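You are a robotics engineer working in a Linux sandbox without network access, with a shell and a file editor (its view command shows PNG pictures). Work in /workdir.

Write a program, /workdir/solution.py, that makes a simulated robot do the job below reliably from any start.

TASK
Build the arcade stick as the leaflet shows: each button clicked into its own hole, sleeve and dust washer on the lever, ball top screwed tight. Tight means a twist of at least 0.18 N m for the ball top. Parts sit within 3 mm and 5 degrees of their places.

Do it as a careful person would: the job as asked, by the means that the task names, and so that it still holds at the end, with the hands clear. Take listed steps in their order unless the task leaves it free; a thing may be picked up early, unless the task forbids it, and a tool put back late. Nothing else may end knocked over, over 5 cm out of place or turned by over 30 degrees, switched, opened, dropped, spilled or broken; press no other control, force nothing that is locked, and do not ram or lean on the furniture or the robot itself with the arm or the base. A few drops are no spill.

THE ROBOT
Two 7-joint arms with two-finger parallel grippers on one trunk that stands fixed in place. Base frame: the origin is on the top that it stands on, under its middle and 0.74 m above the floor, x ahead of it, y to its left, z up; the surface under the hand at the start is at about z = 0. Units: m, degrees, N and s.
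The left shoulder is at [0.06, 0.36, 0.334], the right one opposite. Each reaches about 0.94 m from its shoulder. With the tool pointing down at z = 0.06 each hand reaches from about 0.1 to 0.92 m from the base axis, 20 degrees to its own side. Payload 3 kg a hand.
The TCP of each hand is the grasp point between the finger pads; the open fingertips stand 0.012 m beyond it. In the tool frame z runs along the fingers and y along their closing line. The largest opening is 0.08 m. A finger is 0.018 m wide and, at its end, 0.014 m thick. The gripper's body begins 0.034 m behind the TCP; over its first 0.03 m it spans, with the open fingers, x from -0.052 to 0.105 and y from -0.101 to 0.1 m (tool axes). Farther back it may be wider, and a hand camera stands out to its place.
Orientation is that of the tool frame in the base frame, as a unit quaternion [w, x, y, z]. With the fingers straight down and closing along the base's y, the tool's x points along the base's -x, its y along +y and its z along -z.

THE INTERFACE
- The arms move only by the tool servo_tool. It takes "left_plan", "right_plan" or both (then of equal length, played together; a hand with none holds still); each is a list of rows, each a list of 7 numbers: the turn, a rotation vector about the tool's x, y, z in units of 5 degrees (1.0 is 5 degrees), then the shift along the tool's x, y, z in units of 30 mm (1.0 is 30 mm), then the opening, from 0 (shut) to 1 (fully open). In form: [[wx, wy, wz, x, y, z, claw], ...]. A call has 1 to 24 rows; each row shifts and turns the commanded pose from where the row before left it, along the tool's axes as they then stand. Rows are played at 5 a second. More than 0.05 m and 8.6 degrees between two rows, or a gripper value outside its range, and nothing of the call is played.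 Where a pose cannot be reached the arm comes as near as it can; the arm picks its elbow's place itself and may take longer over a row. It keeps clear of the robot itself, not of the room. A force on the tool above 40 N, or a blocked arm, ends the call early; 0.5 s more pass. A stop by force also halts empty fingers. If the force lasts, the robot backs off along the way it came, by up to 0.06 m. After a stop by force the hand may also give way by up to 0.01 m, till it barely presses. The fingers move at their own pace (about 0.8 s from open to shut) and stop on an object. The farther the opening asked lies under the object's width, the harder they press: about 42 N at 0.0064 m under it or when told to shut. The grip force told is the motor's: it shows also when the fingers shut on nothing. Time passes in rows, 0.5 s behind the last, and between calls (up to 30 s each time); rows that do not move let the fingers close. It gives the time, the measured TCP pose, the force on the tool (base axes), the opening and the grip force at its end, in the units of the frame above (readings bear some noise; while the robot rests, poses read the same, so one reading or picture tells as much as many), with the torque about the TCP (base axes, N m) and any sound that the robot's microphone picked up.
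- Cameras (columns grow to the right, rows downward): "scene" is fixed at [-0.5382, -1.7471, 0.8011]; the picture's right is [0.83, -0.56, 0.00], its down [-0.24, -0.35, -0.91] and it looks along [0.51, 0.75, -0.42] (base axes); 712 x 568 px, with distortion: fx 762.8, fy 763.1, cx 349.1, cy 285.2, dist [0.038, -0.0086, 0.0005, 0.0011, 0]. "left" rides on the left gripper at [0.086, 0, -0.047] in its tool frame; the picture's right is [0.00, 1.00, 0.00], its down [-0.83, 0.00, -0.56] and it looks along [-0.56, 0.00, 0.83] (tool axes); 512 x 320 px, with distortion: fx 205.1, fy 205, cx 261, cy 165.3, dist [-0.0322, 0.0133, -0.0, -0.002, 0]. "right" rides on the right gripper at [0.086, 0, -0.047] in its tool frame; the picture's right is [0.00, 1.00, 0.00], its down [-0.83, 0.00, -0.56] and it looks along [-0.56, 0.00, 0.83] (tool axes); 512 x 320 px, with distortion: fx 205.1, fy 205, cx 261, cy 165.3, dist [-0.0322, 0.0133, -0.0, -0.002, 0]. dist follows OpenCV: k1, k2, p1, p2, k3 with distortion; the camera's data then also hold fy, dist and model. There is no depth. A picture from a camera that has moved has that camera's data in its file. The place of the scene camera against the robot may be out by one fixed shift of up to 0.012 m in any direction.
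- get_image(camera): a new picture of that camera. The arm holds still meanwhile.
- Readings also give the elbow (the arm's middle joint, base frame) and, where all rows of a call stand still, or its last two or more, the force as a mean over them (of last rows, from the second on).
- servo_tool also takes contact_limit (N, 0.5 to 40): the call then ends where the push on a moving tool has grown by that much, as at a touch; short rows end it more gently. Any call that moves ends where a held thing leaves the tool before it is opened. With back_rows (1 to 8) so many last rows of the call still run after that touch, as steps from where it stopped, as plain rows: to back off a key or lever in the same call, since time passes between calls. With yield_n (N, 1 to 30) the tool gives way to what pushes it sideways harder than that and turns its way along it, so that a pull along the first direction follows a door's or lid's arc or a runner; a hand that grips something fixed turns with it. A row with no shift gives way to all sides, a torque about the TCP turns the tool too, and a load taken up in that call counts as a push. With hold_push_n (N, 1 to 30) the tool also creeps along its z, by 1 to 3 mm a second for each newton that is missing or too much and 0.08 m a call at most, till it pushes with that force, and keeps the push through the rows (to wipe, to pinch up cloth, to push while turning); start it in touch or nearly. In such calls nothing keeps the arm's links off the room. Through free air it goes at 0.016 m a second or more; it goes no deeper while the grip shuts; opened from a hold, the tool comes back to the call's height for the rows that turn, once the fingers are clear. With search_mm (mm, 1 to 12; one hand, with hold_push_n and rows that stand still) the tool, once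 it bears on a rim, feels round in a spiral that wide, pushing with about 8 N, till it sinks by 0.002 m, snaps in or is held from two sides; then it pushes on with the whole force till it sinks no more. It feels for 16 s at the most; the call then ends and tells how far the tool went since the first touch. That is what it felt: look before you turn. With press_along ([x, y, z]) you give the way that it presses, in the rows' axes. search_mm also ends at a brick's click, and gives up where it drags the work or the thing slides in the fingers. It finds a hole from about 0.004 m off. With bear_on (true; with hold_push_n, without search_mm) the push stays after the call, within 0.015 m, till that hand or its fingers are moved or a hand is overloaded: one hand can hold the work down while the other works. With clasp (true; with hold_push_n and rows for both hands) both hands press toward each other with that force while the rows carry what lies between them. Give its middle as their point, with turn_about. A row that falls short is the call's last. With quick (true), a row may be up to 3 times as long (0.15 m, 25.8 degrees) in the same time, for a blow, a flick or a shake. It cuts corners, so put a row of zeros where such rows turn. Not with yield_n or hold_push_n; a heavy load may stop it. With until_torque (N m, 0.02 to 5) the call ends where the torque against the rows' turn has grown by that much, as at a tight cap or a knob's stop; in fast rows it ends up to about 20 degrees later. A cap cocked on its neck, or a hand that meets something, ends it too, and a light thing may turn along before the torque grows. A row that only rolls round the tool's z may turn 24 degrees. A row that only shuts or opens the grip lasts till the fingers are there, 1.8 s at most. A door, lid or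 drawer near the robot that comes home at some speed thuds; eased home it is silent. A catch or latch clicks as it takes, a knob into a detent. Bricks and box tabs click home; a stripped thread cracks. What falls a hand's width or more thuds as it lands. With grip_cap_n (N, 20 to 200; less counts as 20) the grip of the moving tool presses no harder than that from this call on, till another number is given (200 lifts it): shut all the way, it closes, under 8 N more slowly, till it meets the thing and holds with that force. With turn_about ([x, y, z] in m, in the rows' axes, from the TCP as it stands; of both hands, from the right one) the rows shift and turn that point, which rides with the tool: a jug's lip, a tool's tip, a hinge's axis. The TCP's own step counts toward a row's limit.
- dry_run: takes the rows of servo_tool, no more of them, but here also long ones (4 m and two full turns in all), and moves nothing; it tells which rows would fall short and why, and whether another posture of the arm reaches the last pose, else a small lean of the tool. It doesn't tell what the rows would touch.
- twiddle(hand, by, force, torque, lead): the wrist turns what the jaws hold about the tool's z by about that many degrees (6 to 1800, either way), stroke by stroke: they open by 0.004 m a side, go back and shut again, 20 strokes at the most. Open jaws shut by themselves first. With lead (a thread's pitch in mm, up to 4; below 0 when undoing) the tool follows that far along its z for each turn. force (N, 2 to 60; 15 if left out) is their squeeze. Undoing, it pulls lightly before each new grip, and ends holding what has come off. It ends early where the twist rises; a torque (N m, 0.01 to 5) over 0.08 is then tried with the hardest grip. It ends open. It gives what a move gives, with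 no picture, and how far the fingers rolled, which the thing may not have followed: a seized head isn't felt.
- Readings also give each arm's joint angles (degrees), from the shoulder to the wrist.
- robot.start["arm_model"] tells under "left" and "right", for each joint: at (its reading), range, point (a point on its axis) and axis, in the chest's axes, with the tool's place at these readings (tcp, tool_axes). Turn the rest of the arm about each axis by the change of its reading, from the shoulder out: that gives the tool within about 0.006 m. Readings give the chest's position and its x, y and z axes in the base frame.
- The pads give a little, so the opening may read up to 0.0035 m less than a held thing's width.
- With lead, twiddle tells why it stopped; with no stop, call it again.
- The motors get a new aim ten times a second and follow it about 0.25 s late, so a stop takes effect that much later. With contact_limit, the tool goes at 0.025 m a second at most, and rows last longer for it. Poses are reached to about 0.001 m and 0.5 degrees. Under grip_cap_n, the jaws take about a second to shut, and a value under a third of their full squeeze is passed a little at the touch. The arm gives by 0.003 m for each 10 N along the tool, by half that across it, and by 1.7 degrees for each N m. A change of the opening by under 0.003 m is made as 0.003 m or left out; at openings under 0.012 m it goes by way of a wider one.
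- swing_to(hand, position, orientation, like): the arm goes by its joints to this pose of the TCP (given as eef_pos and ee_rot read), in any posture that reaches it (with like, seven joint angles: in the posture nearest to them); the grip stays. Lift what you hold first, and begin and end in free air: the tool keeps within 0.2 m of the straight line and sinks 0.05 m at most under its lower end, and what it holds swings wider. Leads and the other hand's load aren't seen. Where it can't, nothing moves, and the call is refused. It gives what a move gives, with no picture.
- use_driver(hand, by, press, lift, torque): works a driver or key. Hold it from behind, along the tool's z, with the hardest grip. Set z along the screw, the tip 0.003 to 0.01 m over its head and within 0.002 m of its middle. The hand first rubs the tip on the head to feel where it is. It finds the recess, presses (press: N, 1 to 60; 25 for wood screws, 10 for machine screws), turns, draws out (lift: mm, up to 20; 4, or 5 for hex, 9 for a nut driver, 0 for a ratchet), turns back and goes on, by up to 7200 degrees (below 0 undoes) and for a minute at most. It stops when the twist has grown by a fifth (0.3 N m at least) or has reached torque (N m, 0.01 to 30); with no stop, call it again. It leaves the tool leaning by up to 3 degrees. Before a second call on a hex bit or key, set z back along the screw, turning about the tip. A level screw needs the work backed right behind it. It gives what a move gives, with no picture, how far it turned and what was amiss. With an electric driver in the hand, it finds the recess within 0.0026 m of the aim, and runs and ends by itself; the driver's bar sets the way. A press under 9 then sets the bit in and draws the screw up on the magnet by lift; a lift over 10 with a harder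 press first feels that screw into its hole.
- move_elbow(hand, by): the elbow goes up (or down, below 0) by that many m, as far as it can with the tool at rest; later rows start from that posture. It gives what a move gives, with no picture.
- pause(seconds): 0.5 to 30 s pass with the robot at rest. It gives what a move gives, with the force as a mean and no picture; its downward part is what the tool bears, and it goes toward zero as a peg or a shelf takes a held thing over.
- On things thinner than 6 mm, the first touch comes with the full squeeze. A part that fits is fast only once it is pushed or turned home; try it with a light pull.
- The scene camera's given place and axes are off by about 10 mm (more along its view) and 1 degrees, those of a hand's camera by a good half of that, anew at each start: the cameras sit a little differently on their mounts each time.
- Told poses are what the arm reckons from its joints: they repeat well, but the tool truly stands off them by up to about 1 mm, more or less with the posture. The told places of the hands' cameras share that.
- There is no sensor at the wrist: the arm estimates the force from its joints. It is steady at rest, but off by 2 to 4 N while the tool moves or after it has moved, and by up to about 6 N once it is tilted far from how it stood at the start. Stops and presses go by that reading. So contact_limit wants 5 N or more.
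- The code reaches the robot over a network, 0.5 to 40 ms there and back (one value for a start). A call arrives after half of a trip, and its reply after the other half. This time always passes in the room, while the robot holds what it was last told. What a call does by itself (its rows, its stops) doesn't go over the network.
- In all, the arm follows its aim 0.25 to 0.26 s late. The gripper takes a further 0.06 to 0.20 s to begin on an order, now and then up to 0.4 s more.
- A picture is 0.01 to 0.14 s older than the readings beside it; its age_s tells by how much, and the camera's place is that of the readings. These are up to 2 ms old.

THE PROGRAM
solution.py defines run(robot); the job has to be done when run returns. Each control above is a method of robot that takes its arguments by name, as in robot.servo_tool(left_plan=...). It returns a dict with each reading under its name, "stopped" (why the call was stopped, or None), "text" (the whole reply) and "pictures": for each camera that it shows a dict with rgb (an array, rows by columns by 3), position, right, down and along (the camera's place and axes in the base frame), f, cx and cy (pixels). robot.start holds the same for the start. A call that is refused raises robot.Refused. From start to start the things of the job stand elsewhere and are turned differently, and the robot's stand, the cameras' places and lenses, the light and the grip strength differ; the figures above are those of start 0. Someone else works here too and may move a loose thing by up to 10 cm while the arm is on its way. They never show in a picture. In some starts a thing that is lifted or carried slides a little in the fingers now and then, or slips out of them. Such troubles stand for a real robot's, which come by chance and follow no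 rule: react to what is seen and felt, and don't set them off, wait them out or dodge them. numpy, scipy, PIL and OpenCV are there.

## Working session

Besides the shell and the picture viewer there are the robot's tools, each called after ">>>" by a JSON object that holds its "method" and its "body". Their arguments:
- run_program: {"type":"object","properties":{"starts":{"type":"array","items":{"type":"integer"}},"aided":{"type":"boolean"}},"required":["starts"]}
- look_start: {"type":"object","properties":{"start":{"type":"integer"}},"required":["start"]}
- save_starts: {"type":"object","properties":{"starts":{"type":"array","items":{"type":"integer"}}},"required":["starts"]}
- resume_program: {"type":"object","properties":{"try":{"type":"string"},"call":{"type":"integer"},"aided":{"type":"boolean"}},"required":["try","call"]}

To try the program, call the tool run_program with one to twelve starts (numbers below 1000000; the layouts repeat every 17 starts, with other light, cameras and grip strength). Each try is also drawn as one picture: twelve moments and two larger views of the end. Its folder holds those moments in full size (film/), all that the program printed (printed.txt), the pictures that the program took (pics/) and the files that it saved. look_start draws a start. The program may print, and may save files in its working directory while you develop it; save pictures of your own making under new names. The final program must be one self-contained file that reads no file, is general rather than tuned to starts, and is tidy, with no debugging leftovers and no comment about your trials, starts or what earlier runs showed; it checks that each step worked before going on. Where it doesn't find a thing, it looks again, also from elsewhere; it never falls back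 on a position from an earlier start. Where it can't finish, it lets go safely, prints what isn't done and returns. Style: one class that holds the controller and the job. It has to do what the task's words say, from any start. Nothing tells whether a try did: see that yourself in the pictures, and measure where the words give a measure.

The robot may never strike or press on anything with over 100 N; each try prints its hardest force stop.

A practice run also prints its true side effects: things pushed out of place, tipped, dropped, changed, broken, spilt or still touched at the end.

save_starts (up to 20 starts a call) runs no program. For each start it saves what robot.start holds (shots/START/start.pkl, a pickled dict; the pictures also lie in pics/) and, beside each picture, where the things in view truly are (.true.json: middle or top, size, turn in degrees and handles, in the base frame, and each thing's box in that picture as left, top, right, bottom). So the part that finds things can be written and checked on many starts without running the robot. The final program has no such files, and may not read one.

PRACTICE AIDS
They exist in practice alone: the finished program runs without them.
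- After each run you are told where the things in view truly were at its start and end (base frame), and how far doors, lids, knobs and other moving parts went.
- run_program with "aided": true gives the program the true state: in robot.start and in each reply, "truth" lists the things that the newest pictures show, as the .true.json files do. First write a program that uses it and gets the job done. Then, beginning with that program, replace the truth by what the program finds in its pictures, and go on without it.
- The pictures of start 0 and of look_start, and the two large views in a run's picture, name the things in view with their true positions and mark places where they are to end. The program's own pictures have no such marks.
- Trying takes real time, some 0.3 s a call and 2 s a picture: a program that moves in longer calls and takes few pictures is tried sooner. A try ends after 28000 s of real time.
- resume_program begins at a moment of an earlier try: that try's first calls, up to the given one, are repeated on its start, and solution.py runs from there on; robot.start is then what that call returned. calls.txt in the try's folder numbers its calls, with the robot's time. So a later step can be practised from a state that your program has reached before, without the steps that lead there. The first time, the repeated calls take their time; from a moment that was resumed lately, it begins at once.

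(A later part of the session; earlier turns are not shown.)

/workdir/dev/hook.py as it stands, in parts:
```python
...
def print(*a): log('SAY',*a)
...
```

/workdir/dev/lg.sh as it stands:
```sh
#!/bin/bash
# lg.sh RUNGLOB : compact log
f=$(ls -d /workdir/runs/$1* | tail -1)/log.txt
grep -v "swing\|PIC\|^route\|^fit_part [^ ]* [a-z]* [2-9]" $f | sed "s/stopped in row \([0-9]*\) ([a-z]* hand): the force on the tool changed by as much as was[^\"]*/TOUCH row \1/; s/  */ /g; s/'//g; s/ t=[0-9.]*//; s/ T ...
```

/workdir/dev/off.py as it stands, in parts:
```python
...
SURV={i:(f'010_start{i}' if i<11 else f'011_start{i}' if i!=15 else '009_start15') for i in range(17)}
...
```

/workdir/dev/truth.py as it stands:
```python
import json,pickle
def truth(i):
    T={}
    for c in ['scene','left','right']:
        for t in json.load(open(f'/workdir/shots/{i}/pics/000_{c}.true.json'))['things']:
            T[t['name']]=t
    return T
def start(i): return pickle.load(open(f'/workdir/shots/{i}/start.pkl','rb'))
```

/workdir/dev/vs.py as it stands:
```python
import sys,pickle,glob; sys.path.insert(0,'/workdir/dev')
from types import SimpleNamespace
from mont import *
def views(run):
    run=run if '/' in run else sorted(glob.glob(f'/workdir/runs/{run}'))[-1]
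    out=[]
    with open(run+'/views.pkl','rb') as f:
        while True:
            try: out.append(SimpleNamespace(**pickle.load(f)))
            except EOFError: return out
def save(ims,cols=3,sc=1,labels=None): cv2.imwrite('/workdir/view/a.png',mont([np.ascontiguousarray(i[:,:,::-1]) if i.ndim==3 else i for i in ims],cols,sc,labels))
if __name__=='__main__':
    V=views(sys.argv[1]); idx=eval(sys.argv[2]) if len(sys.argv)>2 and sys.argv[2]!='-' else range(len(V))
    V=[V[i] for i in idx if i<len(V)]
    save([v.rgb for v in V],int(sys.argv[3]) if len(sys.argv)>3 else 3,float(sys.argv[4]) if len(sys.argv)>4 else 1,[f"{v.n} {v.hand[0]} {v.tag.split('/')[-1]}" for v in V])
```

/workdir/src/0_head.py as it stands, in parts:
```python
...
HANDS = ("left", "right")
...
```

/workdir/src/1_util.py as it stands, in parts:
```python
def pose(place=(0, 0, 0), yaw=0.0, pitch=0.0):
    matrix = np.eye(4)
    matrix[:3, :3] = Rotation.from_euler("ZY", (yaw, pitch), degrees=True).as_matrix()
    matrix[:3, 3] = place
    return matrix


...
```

```bash
cd /workdir && ls runs | tail -30; ls shots; cat dev/off.py dev/t_cal.py; sed -n 1,80p dev/mock.py
```

```text
010_start9
011_start11
011_start12
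011_start13
011_start14
011_start16
012_start12
013_start12
014_start2
015_start2
016_start2
017_start2
018_start0
018_start4
018_start5
018_start8
019_start16
019_start3
019_start4
020_start2
021_start2
022_start16
022_start3
022_start4
023_start102
023_start103
023_start111
023_start112
023_start113
023_start118
0
1
10
1004
11
12
13
14
15
16
17
2
21
22
3
38
4
5
55
6
7
8
9
"""offline harness"""
import sys,glob,time,os,pickle; sys.path.insert(0,'/workdir/dev')
from truth import *
from vs import views,save
exec(compile(''.join(open(f).read() for f in sorted(glob.glob('/workdir/src/*.py'))),'/workdir/solution.py','exec'))
np.set_printoptions(suppress=True,precision=2,linewidth=200)
SURV={i:(f'010_start{i}' if i<11 else f'011_start{i}' if i!=15 else '009_start15') for i in range(17)}
def short(n): return {'shaft':'sleeve','dust':'washer'}.get(n.split()[0],n.split()[0])
def things(V):
    T={}
    for v in V:
        for t in v.truth or []: T[t['name']]=t
    return T
def partsof(T): return {short(n):t for n,t in T.items() if any(k in n for k in('button','ball','washer','sleeve'))}
def yawof(M): return np.degrees(np.arctan2(M[1,0],M[0,0]))
def new():
    b=ArcadeStickBuilder(SimpleNamespace(start=start(2))); return b
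def load(i,cal=True):
    b=new(); V=views(SURV[i])
    if cal:
        b.mount,b.case=pickle.load(open(f'/workdir/dev/cal/{i}.pkl','rb')); b.calibrated=set(HANDS)
    for v in V: b.develop(v)
    return b,V,things(V)
def truepose(n,t):
    return pose(np.array(t['centre'])+[0,0,{'sleeve':0,'washer':0,'ball':-.0005}.get(n,.0258-.017)])
def overlay(b,n,v,F,size=256,half=None):
    c=b.pixels(v,F[:3,3]); pts=b.part_marks(n,v,np.linalg.inv(b.eye(v))@F)[0][0]; u=b.pixels(v,carry(F,pts))
    c=(u.max(0)+u.min(0))/2; half=half or abs(u-c).max()*1.4+2; k=size/2/half
    im=cv2.warpAffine(np.clip(v.image,0,255).astype(np.uint8),np.array([[k,0,size/2-k*c[0]],[0,k,size/2-k*c[1]]]),(size,size),flags=cv2.INTER_CUBIC)
    for p,s in zip(u,b.shown(v,u)): cv2.circle(im,tuple(((p-c)*k+size/2).round().astype(int)),1,(0,255,0) if s else (255,0,255),-1)
    return im
def loadrun(run):
    """builder with the run's last state and its views (developed on demand with dev(k))"""
    b=new(); V=views(run)
    def dev(k):
        for a,x in pickle.loads(V[k].state).items(): setattr(b,a,x)
        return b.develop(SimpleNamespace(**vars(V[k])))
    return b,V,dev
def trueof(v,n):
    t=partsof(things([v])).get(n); return t and truepose(n,t)
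from t_map import *
import gc
D=[];ims=[]
for i in range(17):
    b,V,T=load(i,False); S=pickle.load(open(f'/tmp/S{i}.pkl','rb')); c=T['arcade stick case']; C={}
    for h in HANDS:
        ids=[k for k,v in enumerate(V) if v.hand==h and S[k] is not None]
        b.mount[h],C[h],m=b.calibrate([V[k] for k in ids],[S[k] for k in ids])
        if m.min()<.6: print(i,h,m)
    b.case=C['right']; pickle.dump((b.mount,b.case),open(f'/workdir/dev/cal/{i}.pkl','wb'))
    D.append([yawof(C['left'])-yawof(C['right']),*(C['left']-C['right'])[:2,3]*1e3,*(C['right'][:2,3]-c['centre'][:2])*1e3,np.sqrt(np.mean(b.last[1][-1]**2))])
    W=[V[k] for k in(1,2,3,8,9,10)]; b.map_room(W); ims.append(cv2.resize(draw(b,W,T,400),None,fx=.9,fy=.9,interpolation=cv2.INTER_AREA))
    pickle.dump({k:getattr(b,k) for k in('scenery','leaflets','block','bare','case')},open(f'/tmp/room{i}.pkl','wb')); del V,W; gc.collect()
print(np.sqrt(np.mean(np.square(D),0))); sheet(ims,3)
"""kinematics-only mock: python3 mock.py LAYOUTS [v]  (perception stubbed, planning real)"""
import sys,glob,time,os,pickle; sys.path.insert(0,'/workdir/dev'); os.chdir('/tmp')
import off
from truth import start
G={}; exec(compile(''.join(open(f).read() for f in sorted(glob.glob('/workdir/src/*.py'))+['/workdir/dev/hook.py']),'/workdir/solution.py','exec'),G)
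P=print; globals().update({k:v for k,v in G.items() if not k.startswith('__') and k!='print'})
class Fake:
    class Refused(Exception): pass
    def __init__(s,i): s.start=start(i); s.start['pictures']={}
    def set(s,h,q):
        T=s.b.frames(h,q)[7]; return {h+'_joint angles':q,h+'_eef_pos':T[:3,3],h+'_ee_rot':Rotation.from_matrix(T[:3,:3]).as_quat(scalar_first=True),'stopped':None,'text':''}
    def swing_to(s,hand,position,orientation,like): return s.set(hand,np.array(like))
    def dry_run(s,**k): return {}
    def pause(s,**k): return {'stopped':None}
    def servo_tool(s,**k):
        b=s.b; h='left' if 'left_plan' in k else 'right'; T=b.tool(h); q=b.joints(h); r=np.array(k[h+'_plan']); assert len(r)<=24
        pull=len(r)==4 and r[0,6]==0 and -.05<r[0,5]<0
        for w in r*(not pull):
            D=pose(w[3:6]*.03); D[:3,:3]=Rotation.from_rotvec(w[:3]*5,degrees=True).as_matrix(); T=T@D
            q=b.solve(h,T[None],q[None],5)[0][0]
        o=s.set(h,q); w=r[-1,6]*.08
        o[h+'_gripper_width']=w or 2*SHAPES[s.name].radius-.001; o['heard']='snap' if k.get('contact_limit',0)>15 else ''; o[h+'_ft_torque']=[0,0,.4*(w==0)]
        return o
def make(i):
    b0,V,T=off.load(i); f=f'/tmp/room{i}.pkl'
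    if not os.path.exists(f):
        b0.map_room([V[k] for k in(1,2,3,8,9,10)]); pickle.dump({k:getattr(b0,k) for k in('scenery','leaflets','block','bare','case')},open(f,'wb'))
    r=Fake(i); b=r.b=ArcadeStickBuilder(r); b.__dict__.update(pickle.load(open(f,'rb')))
    for h in HANDS: b.readings.update(r.set(h,PARKED[h]))
    b.parts={n:off.truepose(n,t) for n,t in off.partsof(T).items()}
    b.picture=lambda h:SimpleNamespace(tool=b.tool(h),hand=h,truth=None,width=0)
    b.fit_part=lambda n,v,g,*a,**k:(g,np.ones(len(v))); b.fit_case=lambda v,g,*a:g
    b.check_hold=lambda *a:True; b.find_bore=lambda p,v:p; b.find_case=lambda:0
    loc=b.locate
    def locate(n):
        r.name=n; p=r.p=b.parts.setdefault(n,getattr(r,"p",0)).copy(); b.recognise=lambda *a:p
        if p[2,3]<SHAPES[n].foot and p[2,2]>.9: p[2,3]=SHAPES[n].foot
        loc(n)
    b.locate=locate
    return b
def play(b,n):
    out=[]; ap=ArcadeStickBuilder.approach
    def approach(p):
        out.append('%s%s %.1f t%.0f r%.0f'%(sys._getframe(1).f_code.co_name[:2],p.hand[0].upper()+'f'*int(abs(p.joints[4])>100),p.cost,*np.degrees(np.arcsin(p.way[-1][2,:2])))); ap(b,p)
    b.approach=approach; G['print']=lambda *a:out.append('!'+a[0].split(':')[-1]) if 'N m' not in a[0] else 0
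    if b.persist(n,partial(b.advance,n)): b.done.append(n)
    else: out=out[:6]+['FAIL']; b.held=None; b.load={h:np.zeros((0,4)) for h in HANDS}
    return out
if __name__=='__main__':
    for i in eval(sys.argv[1]):
        b=make(i); t0=time.time()
        for n in SHAPES:
            o=play(b,n)
            if len(sys.argv)>2 or any(x[:2] in('se','FA') or x[0]=='!' or float(x.split()[1])>8 for x in o): P(i,n,*o,sep=' | ')
    P(time.time()-t0)
```

```bash
cd /workdir && cat > dev/t_rig.py <<'E'
from off import *
np.set_printoptions(precision=3)
for i in (0,2,3,5,9):
    s=start(i); V=views(SURV[i])
    for h in HANDS:
        p=s['pictures'][h]; told=pose(p['position']); told[:3,:3]=np.transpose([p['right'],p['down'],p['along']])
        T=pose(s[h+'_eef_pos']); T[:3,:3]=Rotation.from_quat(s[h+'_ee_rot'],scalar_first=True).as_matrix()
        R0=np.linalg.inv(T)@told
        D=[]
        for v in V:
            if v.hand==h:
                E=np.linalg.inv(v.told@np.linalg.inv(R0))@v.tool
                D.append(np.r_[E[:3,3]*1e3,Rotation.from_matrix(E[:3,:3]).as_rotvec(degrees=True)])
        print(i,h,R0[:3,3]*1e3,Rotation.from_matrix(R0[:3,:3]).as_euler('YZX',degrees=True),'mean',np.mean(D,0),'sd',np.std(D,0))
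print({k:v for k,v in p.items() if k!='rgb'})
E
python3 dev/t_rig.py
```

```text
0 left [ 86.1   0.5 -47.9] [-45.268  89.881  11.031] mean [ 0.028  0.448  0.164  0.056  0.008 -0.047] sd [0.214 0.219 0.043 0.076 0.087 0.061]
0 right [ 85.9  -0.1 -47.3] [-84.707  89.883  50.499] mean [ 0.177  0.007 -0.032  0.087  0.007 -0.035] sd [0.289 0.204 0.156 0.057 0.057 0.029]
2 left [ 86.499   0.673 -48.3  ] [149.512  89.875 176.218] mean [ 0.154  0.259 -0.152  0.038 -0.056  0.042] sd [0.331 0.377 0.223 0.063 0.088 0.023]
2 right [ 85.6  -0.5 -47.3] [ 107.145   89.876 -141.37 ] mean [-0.081 -0.219 -0.025 -0.081  0.008  0.006] sd [0.21  0.098 0.186 0.062 0.073 0.059]
3 left [ 86.302  -0.175 -48.099] [  2.565  89.873 -36.772] mean [ 0.187  0.157  0.041 -0.027 -0.03  -0.107] sd [0.425 0.438 0.131 0.037 0.057 0.039]
3 right [ 85.306   0.1   -47.271] [-82.413  89.904  48.291] mean [-0.079  0.209  0.285  0.049  0.082  0.039] sd [0.242 0.285 0.201 0.056 0.044 0.043]
5 left [ 86.2     0.172 -47.9  ] [161.635  89.885 164.071] mean [-0.063  0.068  0.141 -0.002 -0.027  0.04 ] sd [0.191 0.249 0.156 0.042 0.054 0.035]
5 right [ 85.295  -0.4   -47.33 ] [ 139.143   89.905 -173.409] mean [-0.325 -0.186 -0.009 -0.073  0.043  0.006] sd [0.207 0.281 0.146 0.057 0.04  0.03 ]
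9 left [ 86.3   0.3 -48.1] [-153.573   89.901  119.365] mean [ 0.002  0.373 -0.122  0.085  0.046 -0.028] sd [0.184 0.308 0.167 0.049 0.046 0.05 ]
9 right [ 85.795  -0.129 -47.129] [175.422  89.833 150.263] mean [ 0.083  0.056  0.095 -0.007 -0.062  0.041] sd [0.151 0.206 0.21  0.035 0.05  0.025]
{'position': array([ 0.299, -0.548,  0.329]), 'right': array([0.001, 1.   , 0.   ]), 'down': array([ 0.827, -0.001,  0.562]), 'along': array([ 0.562, -0.   , -0.827]), 'f': 205.1, 'cx': 261.0, 'cy': 165.3, 'fy': 205.0, 'dist': array([-0.032,  0.013, -0.   , -0.002,  0.   ]), 'model': 'radial', 'age_s': 0.051}
```

```bash
cd /workdir && grep -ho "'stopped': ['\"][^}]*" runs/02[23]*/log.txt | sed 's/[0-9][0-9.]*/N/g' | cut -c1-200 | sort | uniq -c | sort -rn | head -12; for r in 023_start102 023_start113 023_start103; do echo $r; grep -h "^SAY\|^=====" runs/$r/log.txt | uniq -c | cut -c1-120; done
```

```text
     33 'stopped': "stopped in row N (right hand): the force on the tool changed by as much as was asked; the commanded pose now lies on the row's line, as far along as the tool got", 'stopped in row N (right
     29 'stopped': "stopped in row N (left hand): the force on the tool changed by as much as was asked; the commanded pose now lies on the row's line, as far along as the tool got", 'stopped in row N (left h
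      7 'stopped': "stopped in row N (right hand): the force on the tool changed by as much as was asked; the commanded pose now lies on the row's line, as far along as the tool got", 'heard': 'snap', 'stoppe
      6 'stopped': 'stopped in row N (right hand): the force on the tool passed its limit at N N (the readings are from after the stop); the commanded pose is now the measured one', 'heard': 'snap', 'stopped 
      4 'stopped': "stopped in row N (left hand): the force on the tool changed by as much as was asked; the commanded pose now lies on the row's line, as far along as the tool got", 'heard': 'snap', 'stopped
      3 'stopped': 'stopped in row N (left hand): it sank and bears again, or is held from two sides; the commanded pose is now the measured one', 'the left tool went since the first touch': [-N, N, -N], 'sto
      1 'stopped': 'stopped in row N (right hand): it sank and bears again, or is held from two sides; the commanded pose is now the measured one', 'the right tool went since the first touch': [N, N, N], 'sto
      1 'stopped': 'stopped in row N (left hand): the held thing left the tool; the commanded pose is now the measured one', 'stopped in row N (left hand)': 'the held thing left the tool; the commanded pose i
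      1 'stopped': 'stopped in row N (left hand): the force on the tool passed its limit at N N (the readings are from after the stop); the commanded pose is now the measured one', 'stopped in row N (left han
      1 'stopped': 'stopped in row N (left hand): the force on the tool passed its limit at N N (the readings are from after the stop); the commanded pose is now the measured one', 'heard': 'snap', 'stopped i
      1 'stopped': 'stopped in row N (left hand): it sank and bears again, or is held from two sides; the commanded pose is now the measured one', 'the left tool went since the first touch': [N, N, -N], 'stop
      1 'stopped': 'stopped (left hand): the held thing left the tool; the commanded pose is now the measured one', 'stopped (left hand)': 'the held thing left the tool; the commanded pose is now the measured
023_start102
      1 ===== survey call 0 pic 0 t 0.0
      1 ===== pink call 95 pic 31 t 158.4
      1 ===== teal call 125 pic 36 t 212.5
      1 ===== yellow call 152 pic 41 t 248.6
      1 ===== blue call 180 pic 46 t 285.6
      1 SAY blue: the right arm would fall short
      9 SAY blue: it can't be found
      1 ===== withdrawing call 523 pic 191 t 900.7
      1 SAY Not fitted: blue, orange, white, sleeve, washer, ball.
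023_start113
      1 ===== survey call 0 pic 0 t 0.0
      2 SAY survey: the left camera doesn't show the case plainly
      1 ===== pink call 292 pic 95 t 429.7
      1 ===== teal call 325 pic 100 t 488.3
      1 ===== yellow call 352 pic 105 t 526.8
      1 ===== blue call 379 pic 110 t 562.1
      1 ===== orange call 412 pic 115 t 612.8
      1 SAY orange: the right arm would fall short
      1 ===== white call 478 pic 125 t 711.1
      1 ===== sleeve call 505 pic 130 t 746.8
      1 ===== washer call 535 pic 135 t 794.3
      1 SAY washer: it doesn't go in
      1 SAY washer: the left arm was held up: stopped (left hand): the held thing left the tool; the commanded pose is n
      1 SAY washer: it can't be found
      7 SAY washer: no arm can get there
      1 ===== withdrawing call 731 pic 215 t 1112.1
      1 SAY Not fitted: washer, ball.
023_start103
      1 ===== survey call 0 pic 0 t 0.0
      1 ===== pink call 40 pic 15 t 52.1
      1 ===== teal call 72 pic 20 t 115.0
      1 ===== yellow call 106 pic 25 t 164.6
      1 ===== blue call 139 pic 30 t 210.2
      1 SAY blue: the left camera can't be brought there
      4 SAY blue: it doesn't go down
      1 ===== orange call 287 pic 64 t 464.0
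      1 ===== white call 344 pic 72 t 555.6
      1 ===== sleeve call 394 pic 80 t 634.2
      1 SAY sleeve: it doesn't go in
      1 ===== washer call 444 pic 89 t 726.0
      1 ===== ball call 473 pic 95 t 765.7
      1 SAY The ball top is tightened with about 0.49 N m.
      1 ===== withdrawing call 585 pic 104 t 932.6
      1 SAY The arcade stick is built.
```

```bash
cd /workdir && dev/lg.sh 023_start103 170 | sed -n '/===== white/,/===== ball/p'
```

```text
===== white call 344 pic 72 t 555.6
 #349 servo l n6 [ 0.0855 -0.178 0.1456] w 0.0 F [ 1.3 -1. 0. ] 
recognise white (([ 0.0913, -0.2288, 0.0258]), ([-0., 0., 1.])) TRUE [0.092, -0.228, 0.017] tilt 0
plan_taking left rough roll 0 6.8 yaw -99 tilt -26 [ 70. 30. 17. 135. 9. -9. -25.]
 #351 servo l n2 [ 0.0857 -0.1778 0.1455] w 0.0462 F [ 1.6 -1. 0.2] 
 #352 servo l n6 [ 0.0556 -0.1232 0.1875] w 0.0462 F [ 0.6 -0.2 -0.6] 
fit_part white 1 [ 0.0921 -0.2293 0.0258] d [ 0.8 -0.5 0. ] lean 0 met [0.56] TRUE [0.092, -0.228, 0.017] tilt 0
 #356 servo l n14 [ 0.0928 -0.2266 0.0295] w 0.0462 F [ 0.2 0.6 -2.6] cl9 
 #357 servo l n1 [ 0.0925 -0.228 0.0296] w 0.0462 F [-0.4 -0.6 -0.4] 
 #358 servo l n2 [ 0.0925 -0.228 0.0297] w 0.0318 F [ 0.1 -0.5 0.3] 
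 #359 servo l n8 [ 0.0943 -0.2161 0.0766] w 0.0318 F [ 0.5 -0.1 -1.2] 
 #363 servo l n11 [0.3203 0.1701 0.0372] w 0.0318 F [ 1.3 -0.7 -0.2] cl7 
 #364 servo l n15 [0.3213 0.1694 0.0297] w 0.0318 F [ 2.4 0.3 -0.5] cl5 {stopped: "TOUCH row 12"
 #365 servo l n2 [0.3212 0.1693 0.0297] w 0.04 F [ 1.4 0. -0.3] 
 #366 servo l n5 [0.3204 0.1696 0.0696] w 0.04 F [0.9 0.3 0.6] 
recognise white (([0.3211, 0.1698, 0.0258]), ([-0., 0., 1.])) TRUE [0.321, 0.17, 0.017] tilt 0
plan_taking left roll -0 0.7 yaw -7 tilt -0 [ 32. 0. 4. 169. -0. 10. 30.]
 #371 servo l n2 [0.3353 0.1739 0.1523] w 0.0466 F [ 1.8 -1.1 0.8] 
fit_part white 1 [0.3218 0.1698 0.0258] d [0.8 0.1 0. ] lean 0 met [0.74] TRUE [0.321, 0.17, 0.017] tilt 0
 #375 servo l n14 [0.3224 0.1696 0.0302] w 0.0466 F [ 1.7 0.5 -0.1] cl9 
 #376 servo l n1 [0.3215 0.1694 0.0298] w 0.0466 F [ 1.3 0.3 -0.3] 
 #377 servo l n2 [0.3208 0.1701 0.0299] w 0.0318 F [ 1.6 -0.4 0. ] 
 #378 servo l n8 [0.3222 0.1697 0.0792] w 0.0318 F [ 0.1 -0.1 -0.6] 
fit_case [ 0.3244 -0.2341 0.0527] -95.51 d [ 0.2 -0.1 -0.3] TRUE [0.324, -0.234, 0.044] tilt 0
fit_part white 1 [ 0.2987 -0.2349 0.0943] d [ 0.2 -2.3 -0.1] lean 0 met [0.13] TRUE [0.301, -0.237, 0.09] tilt 0
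fit_part white 1 [ 0.3019 -0.237 0.0997] d [ 1.4 -1.7 3.1] lean 0 met [0.83] TRUE [0.301, -0.237, 0.09] tilt 0
fit_part white 1 [ 0.3019 -0.2371 0.0997] d [-0.4 1. 0.8] lean 0 met [0.83] TRUE [0.301, -0.237, 0.09] tilt 0
fit_part white 1 [ 0.305 -0.2414 0.0975] d [ 0.9 -0.6 -3.7] lean 0 met [0.47] TRUE [0.301, -0.237, 0.09] tilt 0
fit_part white 1 [ 0.3011 -0.2401 0.1055] d [-4.9 3.4 2. ] lean 0 met [0.33] TRUE [0.301, -0.237, 0.09] tilt 0
check_hold white held [-1. -0. 4.1] slant 0 true [ 0.6 -0.5 13. ] 0 w 0.0318 grip 43.3
 #384 servo l n3 [ 0.3011 -0.237 0.0863] w 0.0318 F [ 1.1 -0.5 0.2] 
 #385 servo l n10 [ 0.3012 -0.2372 0.0725] w 0.0318 F [ 3.2 -1.6 1.5] cl8 
 #386 servo l n2 [ 0.3012 -0.2369 0.0705] w 0.04 F [ 0.4 -1.6 -0.1] 
 #387 servo l n4 [ 0.3011 -0.2368 0.1112] w 0.04 F [ 0.1 -0.5 -2. ] 
 #388 servo l n2 [ 0.3011 -0.2368 0.111 ] w 0.0 F [ 0. -0.8 -1.8] 
fit_case [ 0.3243 -0.2341 0.0526] -95.51 d [-0.1 -0.1 -0.1] TRUE [0.324, -0.234, 0.044] tilt 0
 #392 servo l n11 [ 0.3019 -0.238 0.0784] w 0.0 F [ 1.4 -0.7 0. ] cl7 
 #393 servo l n18 [ 0.302 -0.2385 0.0735] w 0.0 F [0.1 0. 0.5] cl18 {stopped: "TOUCH row 15", heard: snap
 #394 servo l n5 [ 0.3018 -0.2376 0.1181] w 0.0 F [ 1.7 -1. 0.2] 
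===== sleeve call 394 pic 80 t 634.2
recognise sleeve (([ 0.4469, -0.2229, 0.015 ]), ([0., 0., 1.])) TRUE [0.447, -0.222, 0.015] tilt 0
plan_taking left roll 0 2.6 yaw -1 tilt 6 [54. 47. 2. 85. 5. 51. 51.]
 #401 servo l n2 [0.4095 0.3595 0.5482] w 0.0259 F [ 1.5 -0.1 -1.5] 
fit_part sleeve 1 [ 0.4484 -0.2215 0.015 ] d [1.5 1.4 0. ] lean 0 met [0.79] TRUE [0.447, -0.222, 0.015] tilt 0
 #407 servo l n14 [ 0.4484 -0.2216 0.027 ] w 0.0259 F [ 1.1 0.1 -0.3] cl9 
 #408 servo l n1 [ 0.4493 -0.2209 0.0285] w 0.0259 F [ 1. 0. -0.6] 
 #409 servo l n2 [ 0.4493 -0.2209 0.0284] w 0.0129 F [ 1. -0.1 -0.7] 
 #410 servo l n8 [ 0.4515 -0.2215 0.0772] w 0.0129 F [ 0.4 -0.4 -0.9] 
fit_case [ 0.3247 -0.234 0.0525] -95.47 d [ 0.4 0.1 -0.1] TRUE [0.324, -0.234, 0.044] tilt 0
fit_part sleeve 1 [ 0.3376 -0.1559 0.1176] d [ 4.6 -0.6 -1.7] lean 0 met [0.55] TRUE [0.339, -0.157, 0.123] tilt 0
fit_part sleeve 1 [ 0.3389 -0.1563 0.124 ] d [ 2.6 -0.1 2.7] lean 0 met [0.71] TRUE [0.339, -0.157, 0.123] tilt 0
fit_part sleeve 1 [ 0.3389 -0.1563 0.1243] d [-0.8 0.9 1.1] lean 0 met [0.96] TRUE [0.339, -0.157, 0.123] tilt 0
fit_part sleeve 1 [ 0.3391 -0.1564 0.1241] d [-4. 1.8 -1. ] lean 0 met [0.95] TRUE [0.339, -0.157, 0.123] tilt 0
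fit_part sleeve 1 [ 0.3455 -0.1577 0.1268] d [-1. 1.4 -0.2] lean 0 met [0.11] TRUE [0.339, -0.157, 0.123] tilt 0
check_hold sleeve held [-0.5 -0. 13.4] slant 6 true [ 0.3 0. 13.7] 0 w 0.0129 grip 44.5
 #415 servo l n3 [ 0.3407 -0.1574 0.1204] w 0.0129 F [ 1.2 -1. 0.1] 
 #416 servo l n13 [ 0.3416 -0.1579 0.1003] w 0.0078 F [1.5 1.1 0.6] cl8 
 #417 servo l n13 [ 0.3416 -0.1579 0.1005] w 0.0 F [1.8 0.9 0.6] cl8 {stopped: stopped in row 1 (left hand): the held thing left the tool; the commanded pose is now the m
 #418 servo l n3 [ 0.342 -0.1486 0.0999] w 0.0 F [-6.7 -0.6 9.3] {hold_push_n: 8, search_mm: 4} {the left tool went since the first touch: [0.0005, 0.0095, 0.0001]}
SAY sleeve: it doesnt go in
 #419 servo l n9 [ 0.3453 -0.1461 0.1325] w 0.0 F [ 0.9 -0.4 -0.3] cl12 
 #420 pause r n0 [ 0.3629 -0.5352 0.5485] w 0.0403 F [ 0.7 -0.1 -0.5] {seconds: 1} 
 #421 servo l n2 [ 0.3453 -0.1461 0.1325] w 0.0241 F [ 1.2 -0.3 -0.2] 
 #422 servo l n4 [ 0.3454 -0.1463 0.1726] w 0.0241 F [ 1.4 -0.8 0.1] 
recognise sleeve (([ 0.339 , -0.1566, 0.0674]), ([ 0., -0., 1.])) TRUE [0.339, -0.157, 0.063] tilt 0
plan_taking left roll 0 0.3 yaw -76 tilt -0 [ 58. 23. 4. 119. -2. 37. -12.]
 #427 servo l n2 [ 0.3277 -0.1408 0.1936] w 0.027 F [ 0.1 0. -0.5] 
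fit_part sleeve 1 [ 0.3389 -0.1542 0.0674] d [-0.2 2.4 -0. ] lean 0 met [0.86] TRUE [0.339, -0.157, 0.063] tilt 0
 #431 servo l n14 [ 0.3394 -0.1536 0.0806] w 0.027 F [ 1.5 -0.3 -1.2] cl9 
 #432 servo l n1 [ 0.3388 -0.1542 0.0804] w 0.027 F [ 1.5 0. -1.1] 
 #433 servo l n2 [ 0.3388 -0.1542 0.0804] w 0.0129 F [ 1.5 0.1 -0.8] 
 #434 servo l n8 [ 0.3388 -0.1547 0.1303] w 0.0129 F [ 1.1 -0.6 0. ] 
fit_case [ 0.3241 -0.2344 0.0526] -95.48 d [-0.6 -0.3 0.1] TRUE [0.324, -0.234, 0.044] tilt 0
fit_part sleeve 1 [ 0.3393 -0.1504 0.118 ] d [-0.1 -0.1 -0.1] lean 0 met [0.39] TRUE [0.34, -0.16, 0.118] tilt 1
fit_part sleeve 1 [ 0.3406 -0.1579 0.1205] d [ 0.9 -4.3 0.2] lean 0 met [0.78] TRUE [0.34, -0.16, 0.118] tilt 1
fit_part sleeve 1 [ 0.3406 -0.158 0.1203] d [ 0.6 -1.2 -2.3] lean 0 met [0.76] TRUE [0.34, -0.16, 0.118] tilt 1
fit_part sleeve 1 [ 0.3405 -0.1584 0.1253] d [0.3 1.7 0.4] lean 0 met [0.32] TRUE [0.34, -0.16, 0.118] tilt 1
fit_part sleeve 1 [ 0.341 -0.1616 0.1278] d [0.4 1.8 0.6] lean 0 met [0.36] TRUE [0.34, -0.16, 0.118] tilt 1
check_hold sleeve held [ 0. 0. 13.] slant 0 true [-3.1 -0.2 17.6] 1 w 0.0129 grip 44.1
 #438 servo l n3 [ 0.3394 -0.1576 0.1208] w 0.0129 F [ 0. 0.2 -0.9] 
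 #439 servo l n13 [ 0.3396 -0.1576 0.12 ] w 0.0129 F [ 0.7 -1.2 0.8] cl8 {stopped: "TOUCH row 4"
 #440 servo l n3 [ 0.3391 -0.1548 0.0806] w 0.0129 F [ 0. -0.1 2.6] {hold_push_n: 8, search_mm: 4} {stopped: stopped in row 3 (left hand): it sank and bears again, or is 
 #441 servo l n2 [ 0.3391 -0.1548 0.0805] w 0.0237 F [ 0.3 -0.5 1.6] 
 #442 servo l n4 [ 0.3389 -0.1543 0.12 ] w 0.0237 F [-0.7 -0.6 -1.5] 
fit_case [ 0.3246 -0.2338 0.0527] -95.40 d [0.5 0.5 0.2] TRUE [0.324, -0.234, 0.044] tilt 0
fit_part sleeve 1 [ 0.3394 -0.1572 0.0647] d [-0.5 -0.2 1.3] lean 0 met [0.81] TRUE [0.339, -0.158, 0.063] tilt 0
===== washer call 444 pic 89 t 726.0
recognise washer (([ 0.3498, -0.0246, 0.023 ]), ([ 0., -0., 1.])) TRUE [0.349, -0.025, 0.023] tilt 0
plan_taking left roll 0 0.8 yaw -77 tilt -0 [ 50. 18. 3. 141. -2. 22. -23.]
 #449 servo l n2 [ 0.3324 -0.0296 0.1509] w 0.0507 F [ 1. -0.2 0.6] 
fit_part washer 1 [ 0.3497 -0.0253 0.023 ] d [-0.1 -0.6 -0. ] lean 0 met [0.89] TRUE [0.349, -0.025, 0.023] tilt 0
 #453 servo l n14 [ 0.35 -0.0254 0.0276] w 0.0507 F [ 1.4 -0.2 -0.6] cl9 
 #454 servo l n1 [ 0.3485 -0.0254 0.0266] w 0.0507 F [ 0.4 -1.2 -0.4] 
 #455 servo l n1 [ 0.35 -0.0254 0.0265] w 0.0507 F [ 0.4 0.1 -0.4] 
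 #456 servo l n2 [ 0.35 -0.0253 0.0269] w 0.0363 F [ 1.2 0.1 -0.1] 
 #457 servo l n8 [ 0.3501 -0.0248 0.0773] w 0.0363 F [ 1.9 -0.9 0.5] 
fit_case [ 0.3241 -0.2343 0.0526] -95.36 d [-0.5 -0.5 -0.2] TRUE [0.324, -0.234, 0.044] tilt 0
fit_part washer 1 [ 0.3389 -0.1504 0.1051] d [-0.5 0. -0.2] lean 0 met [0.11] TRUE [0.339, -0.156, 0.11] tilt 1
fit_part washer 1 [ 0.3397 -0.1532 0.1071] d [ 0.1 0.5 -0.4] lean 0 met [0.09] TRUE [0.339, -0.156, 0.11] tilt 1
fit_part washer 1 [ 0.34 -0.1561 0.1108] d [0.1 0.8 1. ] lean 0 met [0.99] TRUE [0.339, -0.156, 0.11] tilt 1
fit_part washer 1 [ 0.34 -0.1562 0.1108] d [-0.2 4.1 -1.3] lean 0 met [0.99] TRUE [0.339, -0.156, 0.11] tilt 1
fit_part washer 1 [ 0.3423 -0.1658 0.1141] d [ 1.9 -2.3 -0.2] lean 0 met [0.18] TRUE [0.339, -0.156, 0.11] tilt 1
check_hold washer held [ 0.1 -0. 3.9] slant 0 true [ 1.2 -0.8 3.7] 1 w 0.0363 grip 43.9
 #462 servo l n3 [ 0.3388 -0.1576 0.0971] w 0.0363 F [ 0.7 -0.6 0.1] 
 #463 servo l n18 [ 0.339 -0.1578 0.0725] w 0.0363 F [1. 0.3 0. ] cl8 
 #464 servo l n2 [ 0.3389 -0.1578 0.0724] w 0.0585 F [0.9 0.3 0.1] 
 #465 servo l n4 [ 0.3389 -0.1574 0.1125] w 0.0585 F [ 0.1 0. -1.3] 
 #466 servo l n2 [ 0.3389 -0.1575 0.1124] w 0.0204 F [ 0.2 -0.2 -1.3] 
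fit_case [ 0.3241 -0.2342 0.0529] -95.42 d [-0.1 0.1 0.3] TRUE [0.324, -0.234, 0.044] tilt 0
 #470 servo l n10 [ 0.339 -0.1574 0.0722] w 0.0204 F [ 0.3 0.2 -0.1] cl7 
 #471 servo l n18 [ 0.3393 -0.158 0.0663] w 0.0204 F [0.4 1.3 0.4] cl6 {stopped: "TOUCH row 10"
 #472 servo l n5 [ 0.3397 -0.157 0.1116] w 0.0204 F [ 1.9 0.5 -1.5] 
fit_part washer 1 [ 0.3391 -0.1579 0.0532] d [-0.3 -0.5 -0.7] lean 0 met [0.73] TRUE [0.339, -0.157, 0.053] tilt 0
===== ball call 473 pic 95 t 765.7
```

```bash
cd /workdir && dev/lg.sh 023_start103 150 | sed -n '/===== blue/,/===== orange/p' | grep -v "^fit_case\|n2 \[" | awk '!/^fit_part/ || !p {print} {p=/^fit_part/}'
```

```text
===== blue call 139 pic 30 t 210.2
SAY blue: the left camera cant be brought there
recognise blue (([ 0.1506, -0.5131, 0.0258]), ([-0., -0., 1.])) TRUE [0.152, -0.512, 0.017] tilt 0
plan_taking right rough roll 0 6.0 yaw -55 tilt 42 [-51. 5. -6. 163. -1. 54. -1.]
fit_part blue 1 [ 0.1517 -0.5131 0.0258] d [ 1.1 -0.1 0. ] lean 0 met [0.97] TRUE [0.152, -0.512, 0.017] tilt 0
 #168 servo r n14 [ 0.1535 -0.5156 0.0282] w 0.0462 F [-2. -0.9 -0.6] cl9 
 #169 servo r n1 [ 0.1534 -0.5156 0.0283] w 0.0462 F [-2. -1. -0.6] 
 #171 servo r n8 [ 0.1627 -0.5289 0.073 ] w 0.0314 F [-2.4 0.1 0.3] 
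 #176 servo r n11 [0.3225 0.171 0.0367] w 0.0314 F [-0.5 -0.3 0.8] cl7 
 #177 servo r n16 [0.3231 0.171 0.0337] w 0.0314 F [0.2 0.1 1.5] cl5 {stopped: "TOUCH row 6"
 #179 servo r n4 [0.3223 0.1711 0.0744] w 0.0403 F [ 0.5 -0.3 -0.9] 
recognise blue (([0.3204, 0.1721, 0.0258]), ([-0., 0., 1.])) TRUE [0.32, 0.172, 0.018] tilt 6
plan_taking left roll -0 0.9 yaw -37 tilt -0 [ 32. 0. 4. 170. -0. 10. -1.]
fit_part blue 1 [0.3226 0.1718 0.0258] d [ 2.2 -0.3 -0. ] lean 0 met [0.61] TRUE [0.32, 0.172, 0.018] tilt 6
 #190 servo l n14 [0.3225 0.1721 0.0295] w 0.0459 F [ 0.5 -0.4 -0.5] cl9 
 #191 servo l n1 [0.3233 0.1713 0.0297] w 0.0459 F [ 0.9 -1.5 -1. ] 
 #193 servo l n8 [0.3225 0.1722 0.08 ] w 0.0314 F [ 0.9 -0.6 -1.5] 
 #197 servo l n6 [ 0.3051 -0.3198 0.1028] w 0.0314 F [ 0.5 -1. -0.4] 
fit_part blue 1 [ 0.3034 -0.3153 0.0964] d [ 2.5 -1.5 2.1] lean 0 met [0.17] TRUE [0.302, -0.318, 0.091] tilt 5
check_hold blue held [ 0.8 -0. 3.9] slant 0 true [ 3.3 -1.5 11.8] 5 w 0.0314 grip 43.4
 #200 servo l n3 [ 0.3045 -0.32 0.0863] w 0.0314 F [ 1.5 -1.8 -0.3] 
 #201 servo l n11 [ 0.3059 -0.3205 0.0716] w 0.0314 F [ 0.9 -1.2 1.7] cl8 
 #203 servo l n5 [ 0.3053 -0.3204 0.1107] w 0.0396 F [ 0.6 -1.3 0.6] 
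 #205 servo l n6 [ 0.3053 -0.321 0.1562] w 0.0 F [ 0.5 -0.8 -0.5] 
 #206 servo l n6 [ 0.3038 -0.3194 0.1182] w 0.0 F [ 0.7 -0.9 -0.1] 
 #209 servo l n10 [ 0.3051 -0.3194 0.0856] w 0.0 F [ 0.8 -1.3 1.2] cl7 {stopped: "TOUCH row 10"
 #210 servo l n24 [ 0.3052 -0.3201 0.0856] w 0.0 F [ 0.8 -1.4 0.6] cl18 {stopped: "TOUCH row 11"
 #211 servo l n24 [ 0.3051 -0.3198 0.0855] w 0.0 F [-0.8 0.5 1.4] cl30 {stopped: "TOUCH row 16"
 #212 servo l n4 [ 0.3054 -0.3186 0.1185] w 0.0 F [ 0. -0.1 -0.3] 
SAY blue: it doesnt go down
 #213 servo l n9 [ 0.3051 -0.319 0.1539] w 0.0 F [ 1.1 1.7 -0.7] cl12 
 #217 servo l n6 [ 0.3058 -0.3186 0.1186] w 0.0 F [ 0.3 -0.9 1.4] 
 #220 servo l n10 [ 0.3049 -0.3199 0.0857] w 0.0 F [ 0.3 -0.2 -0.9] cl7 {stopped: "TOUCH row 10"
 #221 servo l n24 [ 0.305 -0.3202 0.0857] w 0.0 F [0.8 0.1 1.7] cl18 {stopped: "TOUCH row 11"
 #222 servo l n24 [ 0.3047 -0.3209 0.0856] w 0.0 F [ 0.7 -0.7 1.5] cl30 {stopped: "TOUCH row 18"
 #223 servo l n4 [ 0.3044 -0.3176 0.1184] w 0.0 F [ 1. -0.4 -0.9] 
SAY blue: it doesnt go down
 #224 servo l n9 [ 0.3049 -0.3179 0.153 ] w 0.0 F [ 1.4 -0.5 -0.1] cl12 
recognise blue (([ 0.3062, -0.3202, 0.054 ]), ([-0., 0., 1.])) TRUE [0.305, -0.32, 0.055] tilt 14
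 #235 servo l n12 [ 0.306 -0.3204 0.1176] w 0.0 F [ 0.4 -1. 0.5] 
 #238 servo l n10 [ 0.304 -0.3192 0.0857] w 0.0 F [ 0.1 -0.8 1.2] cl7 {stopped: "TOUCH row 10"
 #239 servo l n13 [ 0.3041 -0.3196 0.0856] w 0.0 F [ 0.6 -1.1 1. ] cl18 {stopped: "TOUCH row 11"
 #240 servo l n24 [ 0.3037 -0.3199 0.0856] w 0.0 F [-0.7 -0.7 1.4] cl30 {stopped: "TOUCH row 17"
 #241 servo l n4 [ 0.3055 -0.3179 0.1189] w 0.0 F [ 0.6 -0.2 -0.1] 
SAY blue: it doesnt go down
 #242 servo l n9 [ 0.3055 -0.3182 0.1531] w 0.0 F [ 1. -1.3 -0.9] cl12 
 #247 servo l n10 [ 0.3049 -0.3197 0.086 ] w 0.0 F [ 0.8 -0.6 1.2] cl7 {stopped: "TOUCH row 10"
 #248 servo l n13 [ 0.3044 -0.3196 0.0859] w 0.0 F [ 0.2 -1.1 1.9] cl18 {stopped: "TOUCH row 11"
 #249 servo l n13 [ 0.3042 -0.3201 0.0853] w 0.0 F [-2.3 8.2 23. ] cl30 
 #250 servo l n12 [ 0.3034 -0.3202 0.085 ] w 0.0 F [ 1.5 0.4 -0.9] cl30 {stopped: stopped in row 9 (left hand): the force on the tool passed its limit
 #251 servo l n4 [ 0.3051 -0.319 0.1179] w 0.0 F [ 0.8 0.3 -0.7] 
SAY blue: it doesnt go down
 #252 servo l n9 [ 0.3056 -0.3194 0.1531] w 0.0 F [ 1.2 -0.4 -0.1] cl12 
 #256 servo l n12 [ 0.2893 -0.3122 0.1821] w 0.0 F [ 0.3 0.9 -0.2] 
recognise blue None TRUE [0.305, -0.32, 0.055] tilt 12
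recognise blue (([ 0.3053, -0.3202, 0.0596]), ([ 0., 0., -1.])) TRUE [0.305, -0.32, 0.055] tilt 12
 #282 servo l n12 [ 0.3048 -0.3193 0.1189] w 0.0 F [ 1.6 0.1 -1.2] 
 #285 servo l n11 [ 0.3051 -0.3195 0.0848] w 0.0 F [-0.7 0.5 1.2] cl7 {stopped: "TOUCH row 11"
 #286 servo l n24 [ 0.3052 -0.3198 0.0734] w 0.0 F [1.7 0.6 0.7] cl18 {stopped: "TOUCH row 22", heard: snap
 #287 servo l n5 [ 0.3049 -0.3186 0.119 ] w 0.0 F [-0.1 0.9 -0.8] 
===== orange call 287 pic 64 t 464.0
```

```bash
cd /workdir && dev/lg.sh 023_start113 190 | sed -n '/===== washer/,/===== with/p' | grep -v "^fit_case" | head -32
```

```text
===== washer call 535 pic 135 t 794.3
recognise washer (([ 0.3217, -0.2271, 0.023 ]), ([ 0., -0., 1.])) TRUE [0.322, -0.226, 0.023] tilt 0
plan_taking left roll 0 0.8 yaw -87 tilt -0 [ 63. 37. 3. 106. -3. 38. -20.]
 #540 servo l n2 [0.4092 0.3596 0.5483] w 0.0513 F [ 0.3 -0.9 0.3] 
fit_part washer 1 [ 0.3221 -0.2277 0.023 ] d [ 0.4 -0.7 -0. ] lean 0 met [0.93] TRUE [0.322, -0.226, 0.023] tilt 0
 #546 servo l n14 [ 0.3225 -0.2276 0.0266] w 0.0513 F [ 0.2 -1. -0.7] cl9 
 #547 servo l n1 [ 0.3226 -0.2276 0.0268] w 0.0513 F [ 0.3 -0.9 -0.7] 
 #548 servo l n2 [ 0.3226 -0.2276 0.0268] w 0.0369 F [ 0.3 -1.1 -0.5] 
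 #549 servo l n8 [ 0.3213 -0.2275 0.0773] w 0.0369 F [ 0. -0.8 -0.9] 
fit_part washer 1 [ 0.3613 -0.3322 0.1042] d [ 0. 1. -0.8] lean 0 met [0.15] TRUE [0.362, -0.337, 0.109] tilt 1
fit_part washer 1 [ 0.362 -0.3393 0.1101] d [ 0.6 -2.8 2.9] lean 0 met [0.96] TRUE [0.362, -0.337, 0.109] tilt 1
fit_part washer 1 [ 0.362 -0.3395 0.1099] d [0.4 0.3 0.5] lean 0 met [0.95] TRUE [0.362, -0.337, 0.109] tilt 1
fit_part washer 1 [ 0.362 -0.3398 0.1098] d [ 0.3 3.4 -1.9] lean 0 met [0.95] TRUE [0.362, -0.337, 0.109] tilt 1
fit_part washer 1 [ 0.3653 -0.3484 0.1132] d [ 3.4 -2. -0.6] lean 0 met [0.39] TRUE [0.362, -0.337, 0.109] tilt 1
check_hold washer held [-0.1 -0. 3.8] slant 0 true [2.7 0.5 4.2] 1 w 0.0353 grip 40.9
 #554 servo l n3 [ 0.3621 -0.3386 0.0995] w 0.0353 F [ 0.4 -1.5 -2. ] 
 #555 servo l n1 [ 0.3617 -0.3399 0.0984] w 0.0353 F [ 1.2 -1.1 -1.2] 
 #556 servo l n1 [ 0.362 -0.3389 0.0985] w 0.0353 F [ 0.8 -1.1 -0.7] 
 #557 servo l n18 [ 0.3619 -0.3396 0.0828] w 0.0353 F [ 1.5 -2.1 -1.6] cl8 {stopped: "TOUCH row 17"
 #558 servo l n3 [ 0.3635 -0.3397 0.0817] w 0.0342 F [-0.3 -1.2 1.3] {hold_push_n: 8, search_mm: 4} {stopped: stopped in row 3 (left hand): it sank and bears again, or is held from two sides
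SAY washer: it doesnt go in
 #559 servo l n9 [ 0.3631 -0.3394 0.1164] w 0.0342 F [ 0.5 -0.7 -1. ] cl12 
 #560 pause r n0 [ 0.3626 -0.5349 0.5488] w 0.0 F [ 0.2 0.6 -1.6] {seconds: 1} 
SAY washer: the left arm was held up: stopped (left hand): the held thing left the tool; the commanded pose is now the measured one
 #563 servo l n9 [ 0.3688 -0.2483 0.1449] w 0.0 F [-0.7 -2. 0.2] cl12 
 #564 pause r n0 [ 0.3627 -0.5347 0.5486] w 0.0 F [ 0.5 0.2 -1.6] {seconds: 1} 
 #565 servo l n2 [ 0.3687 -0.2483 0.145 ] w 0.0578 F [-0.8 -1.9 0.1] 
 #566 servo l n5 [ 0.3683 -0.2483 0.186 ] w 0.0578 F [-0.2 -1.2 0.1] 
recognise washer None TRUE [0.288, 0.136, 0.018] tilt 90
recognise washer None TRUE [0.288, 0.136, 0.018] tilt 90
recognise washer None TRUE [0.288, 0.136, 0.018] tilt 90
recognise washer None TRUE [0.288, 0.136, 0.018] tilt 90
```

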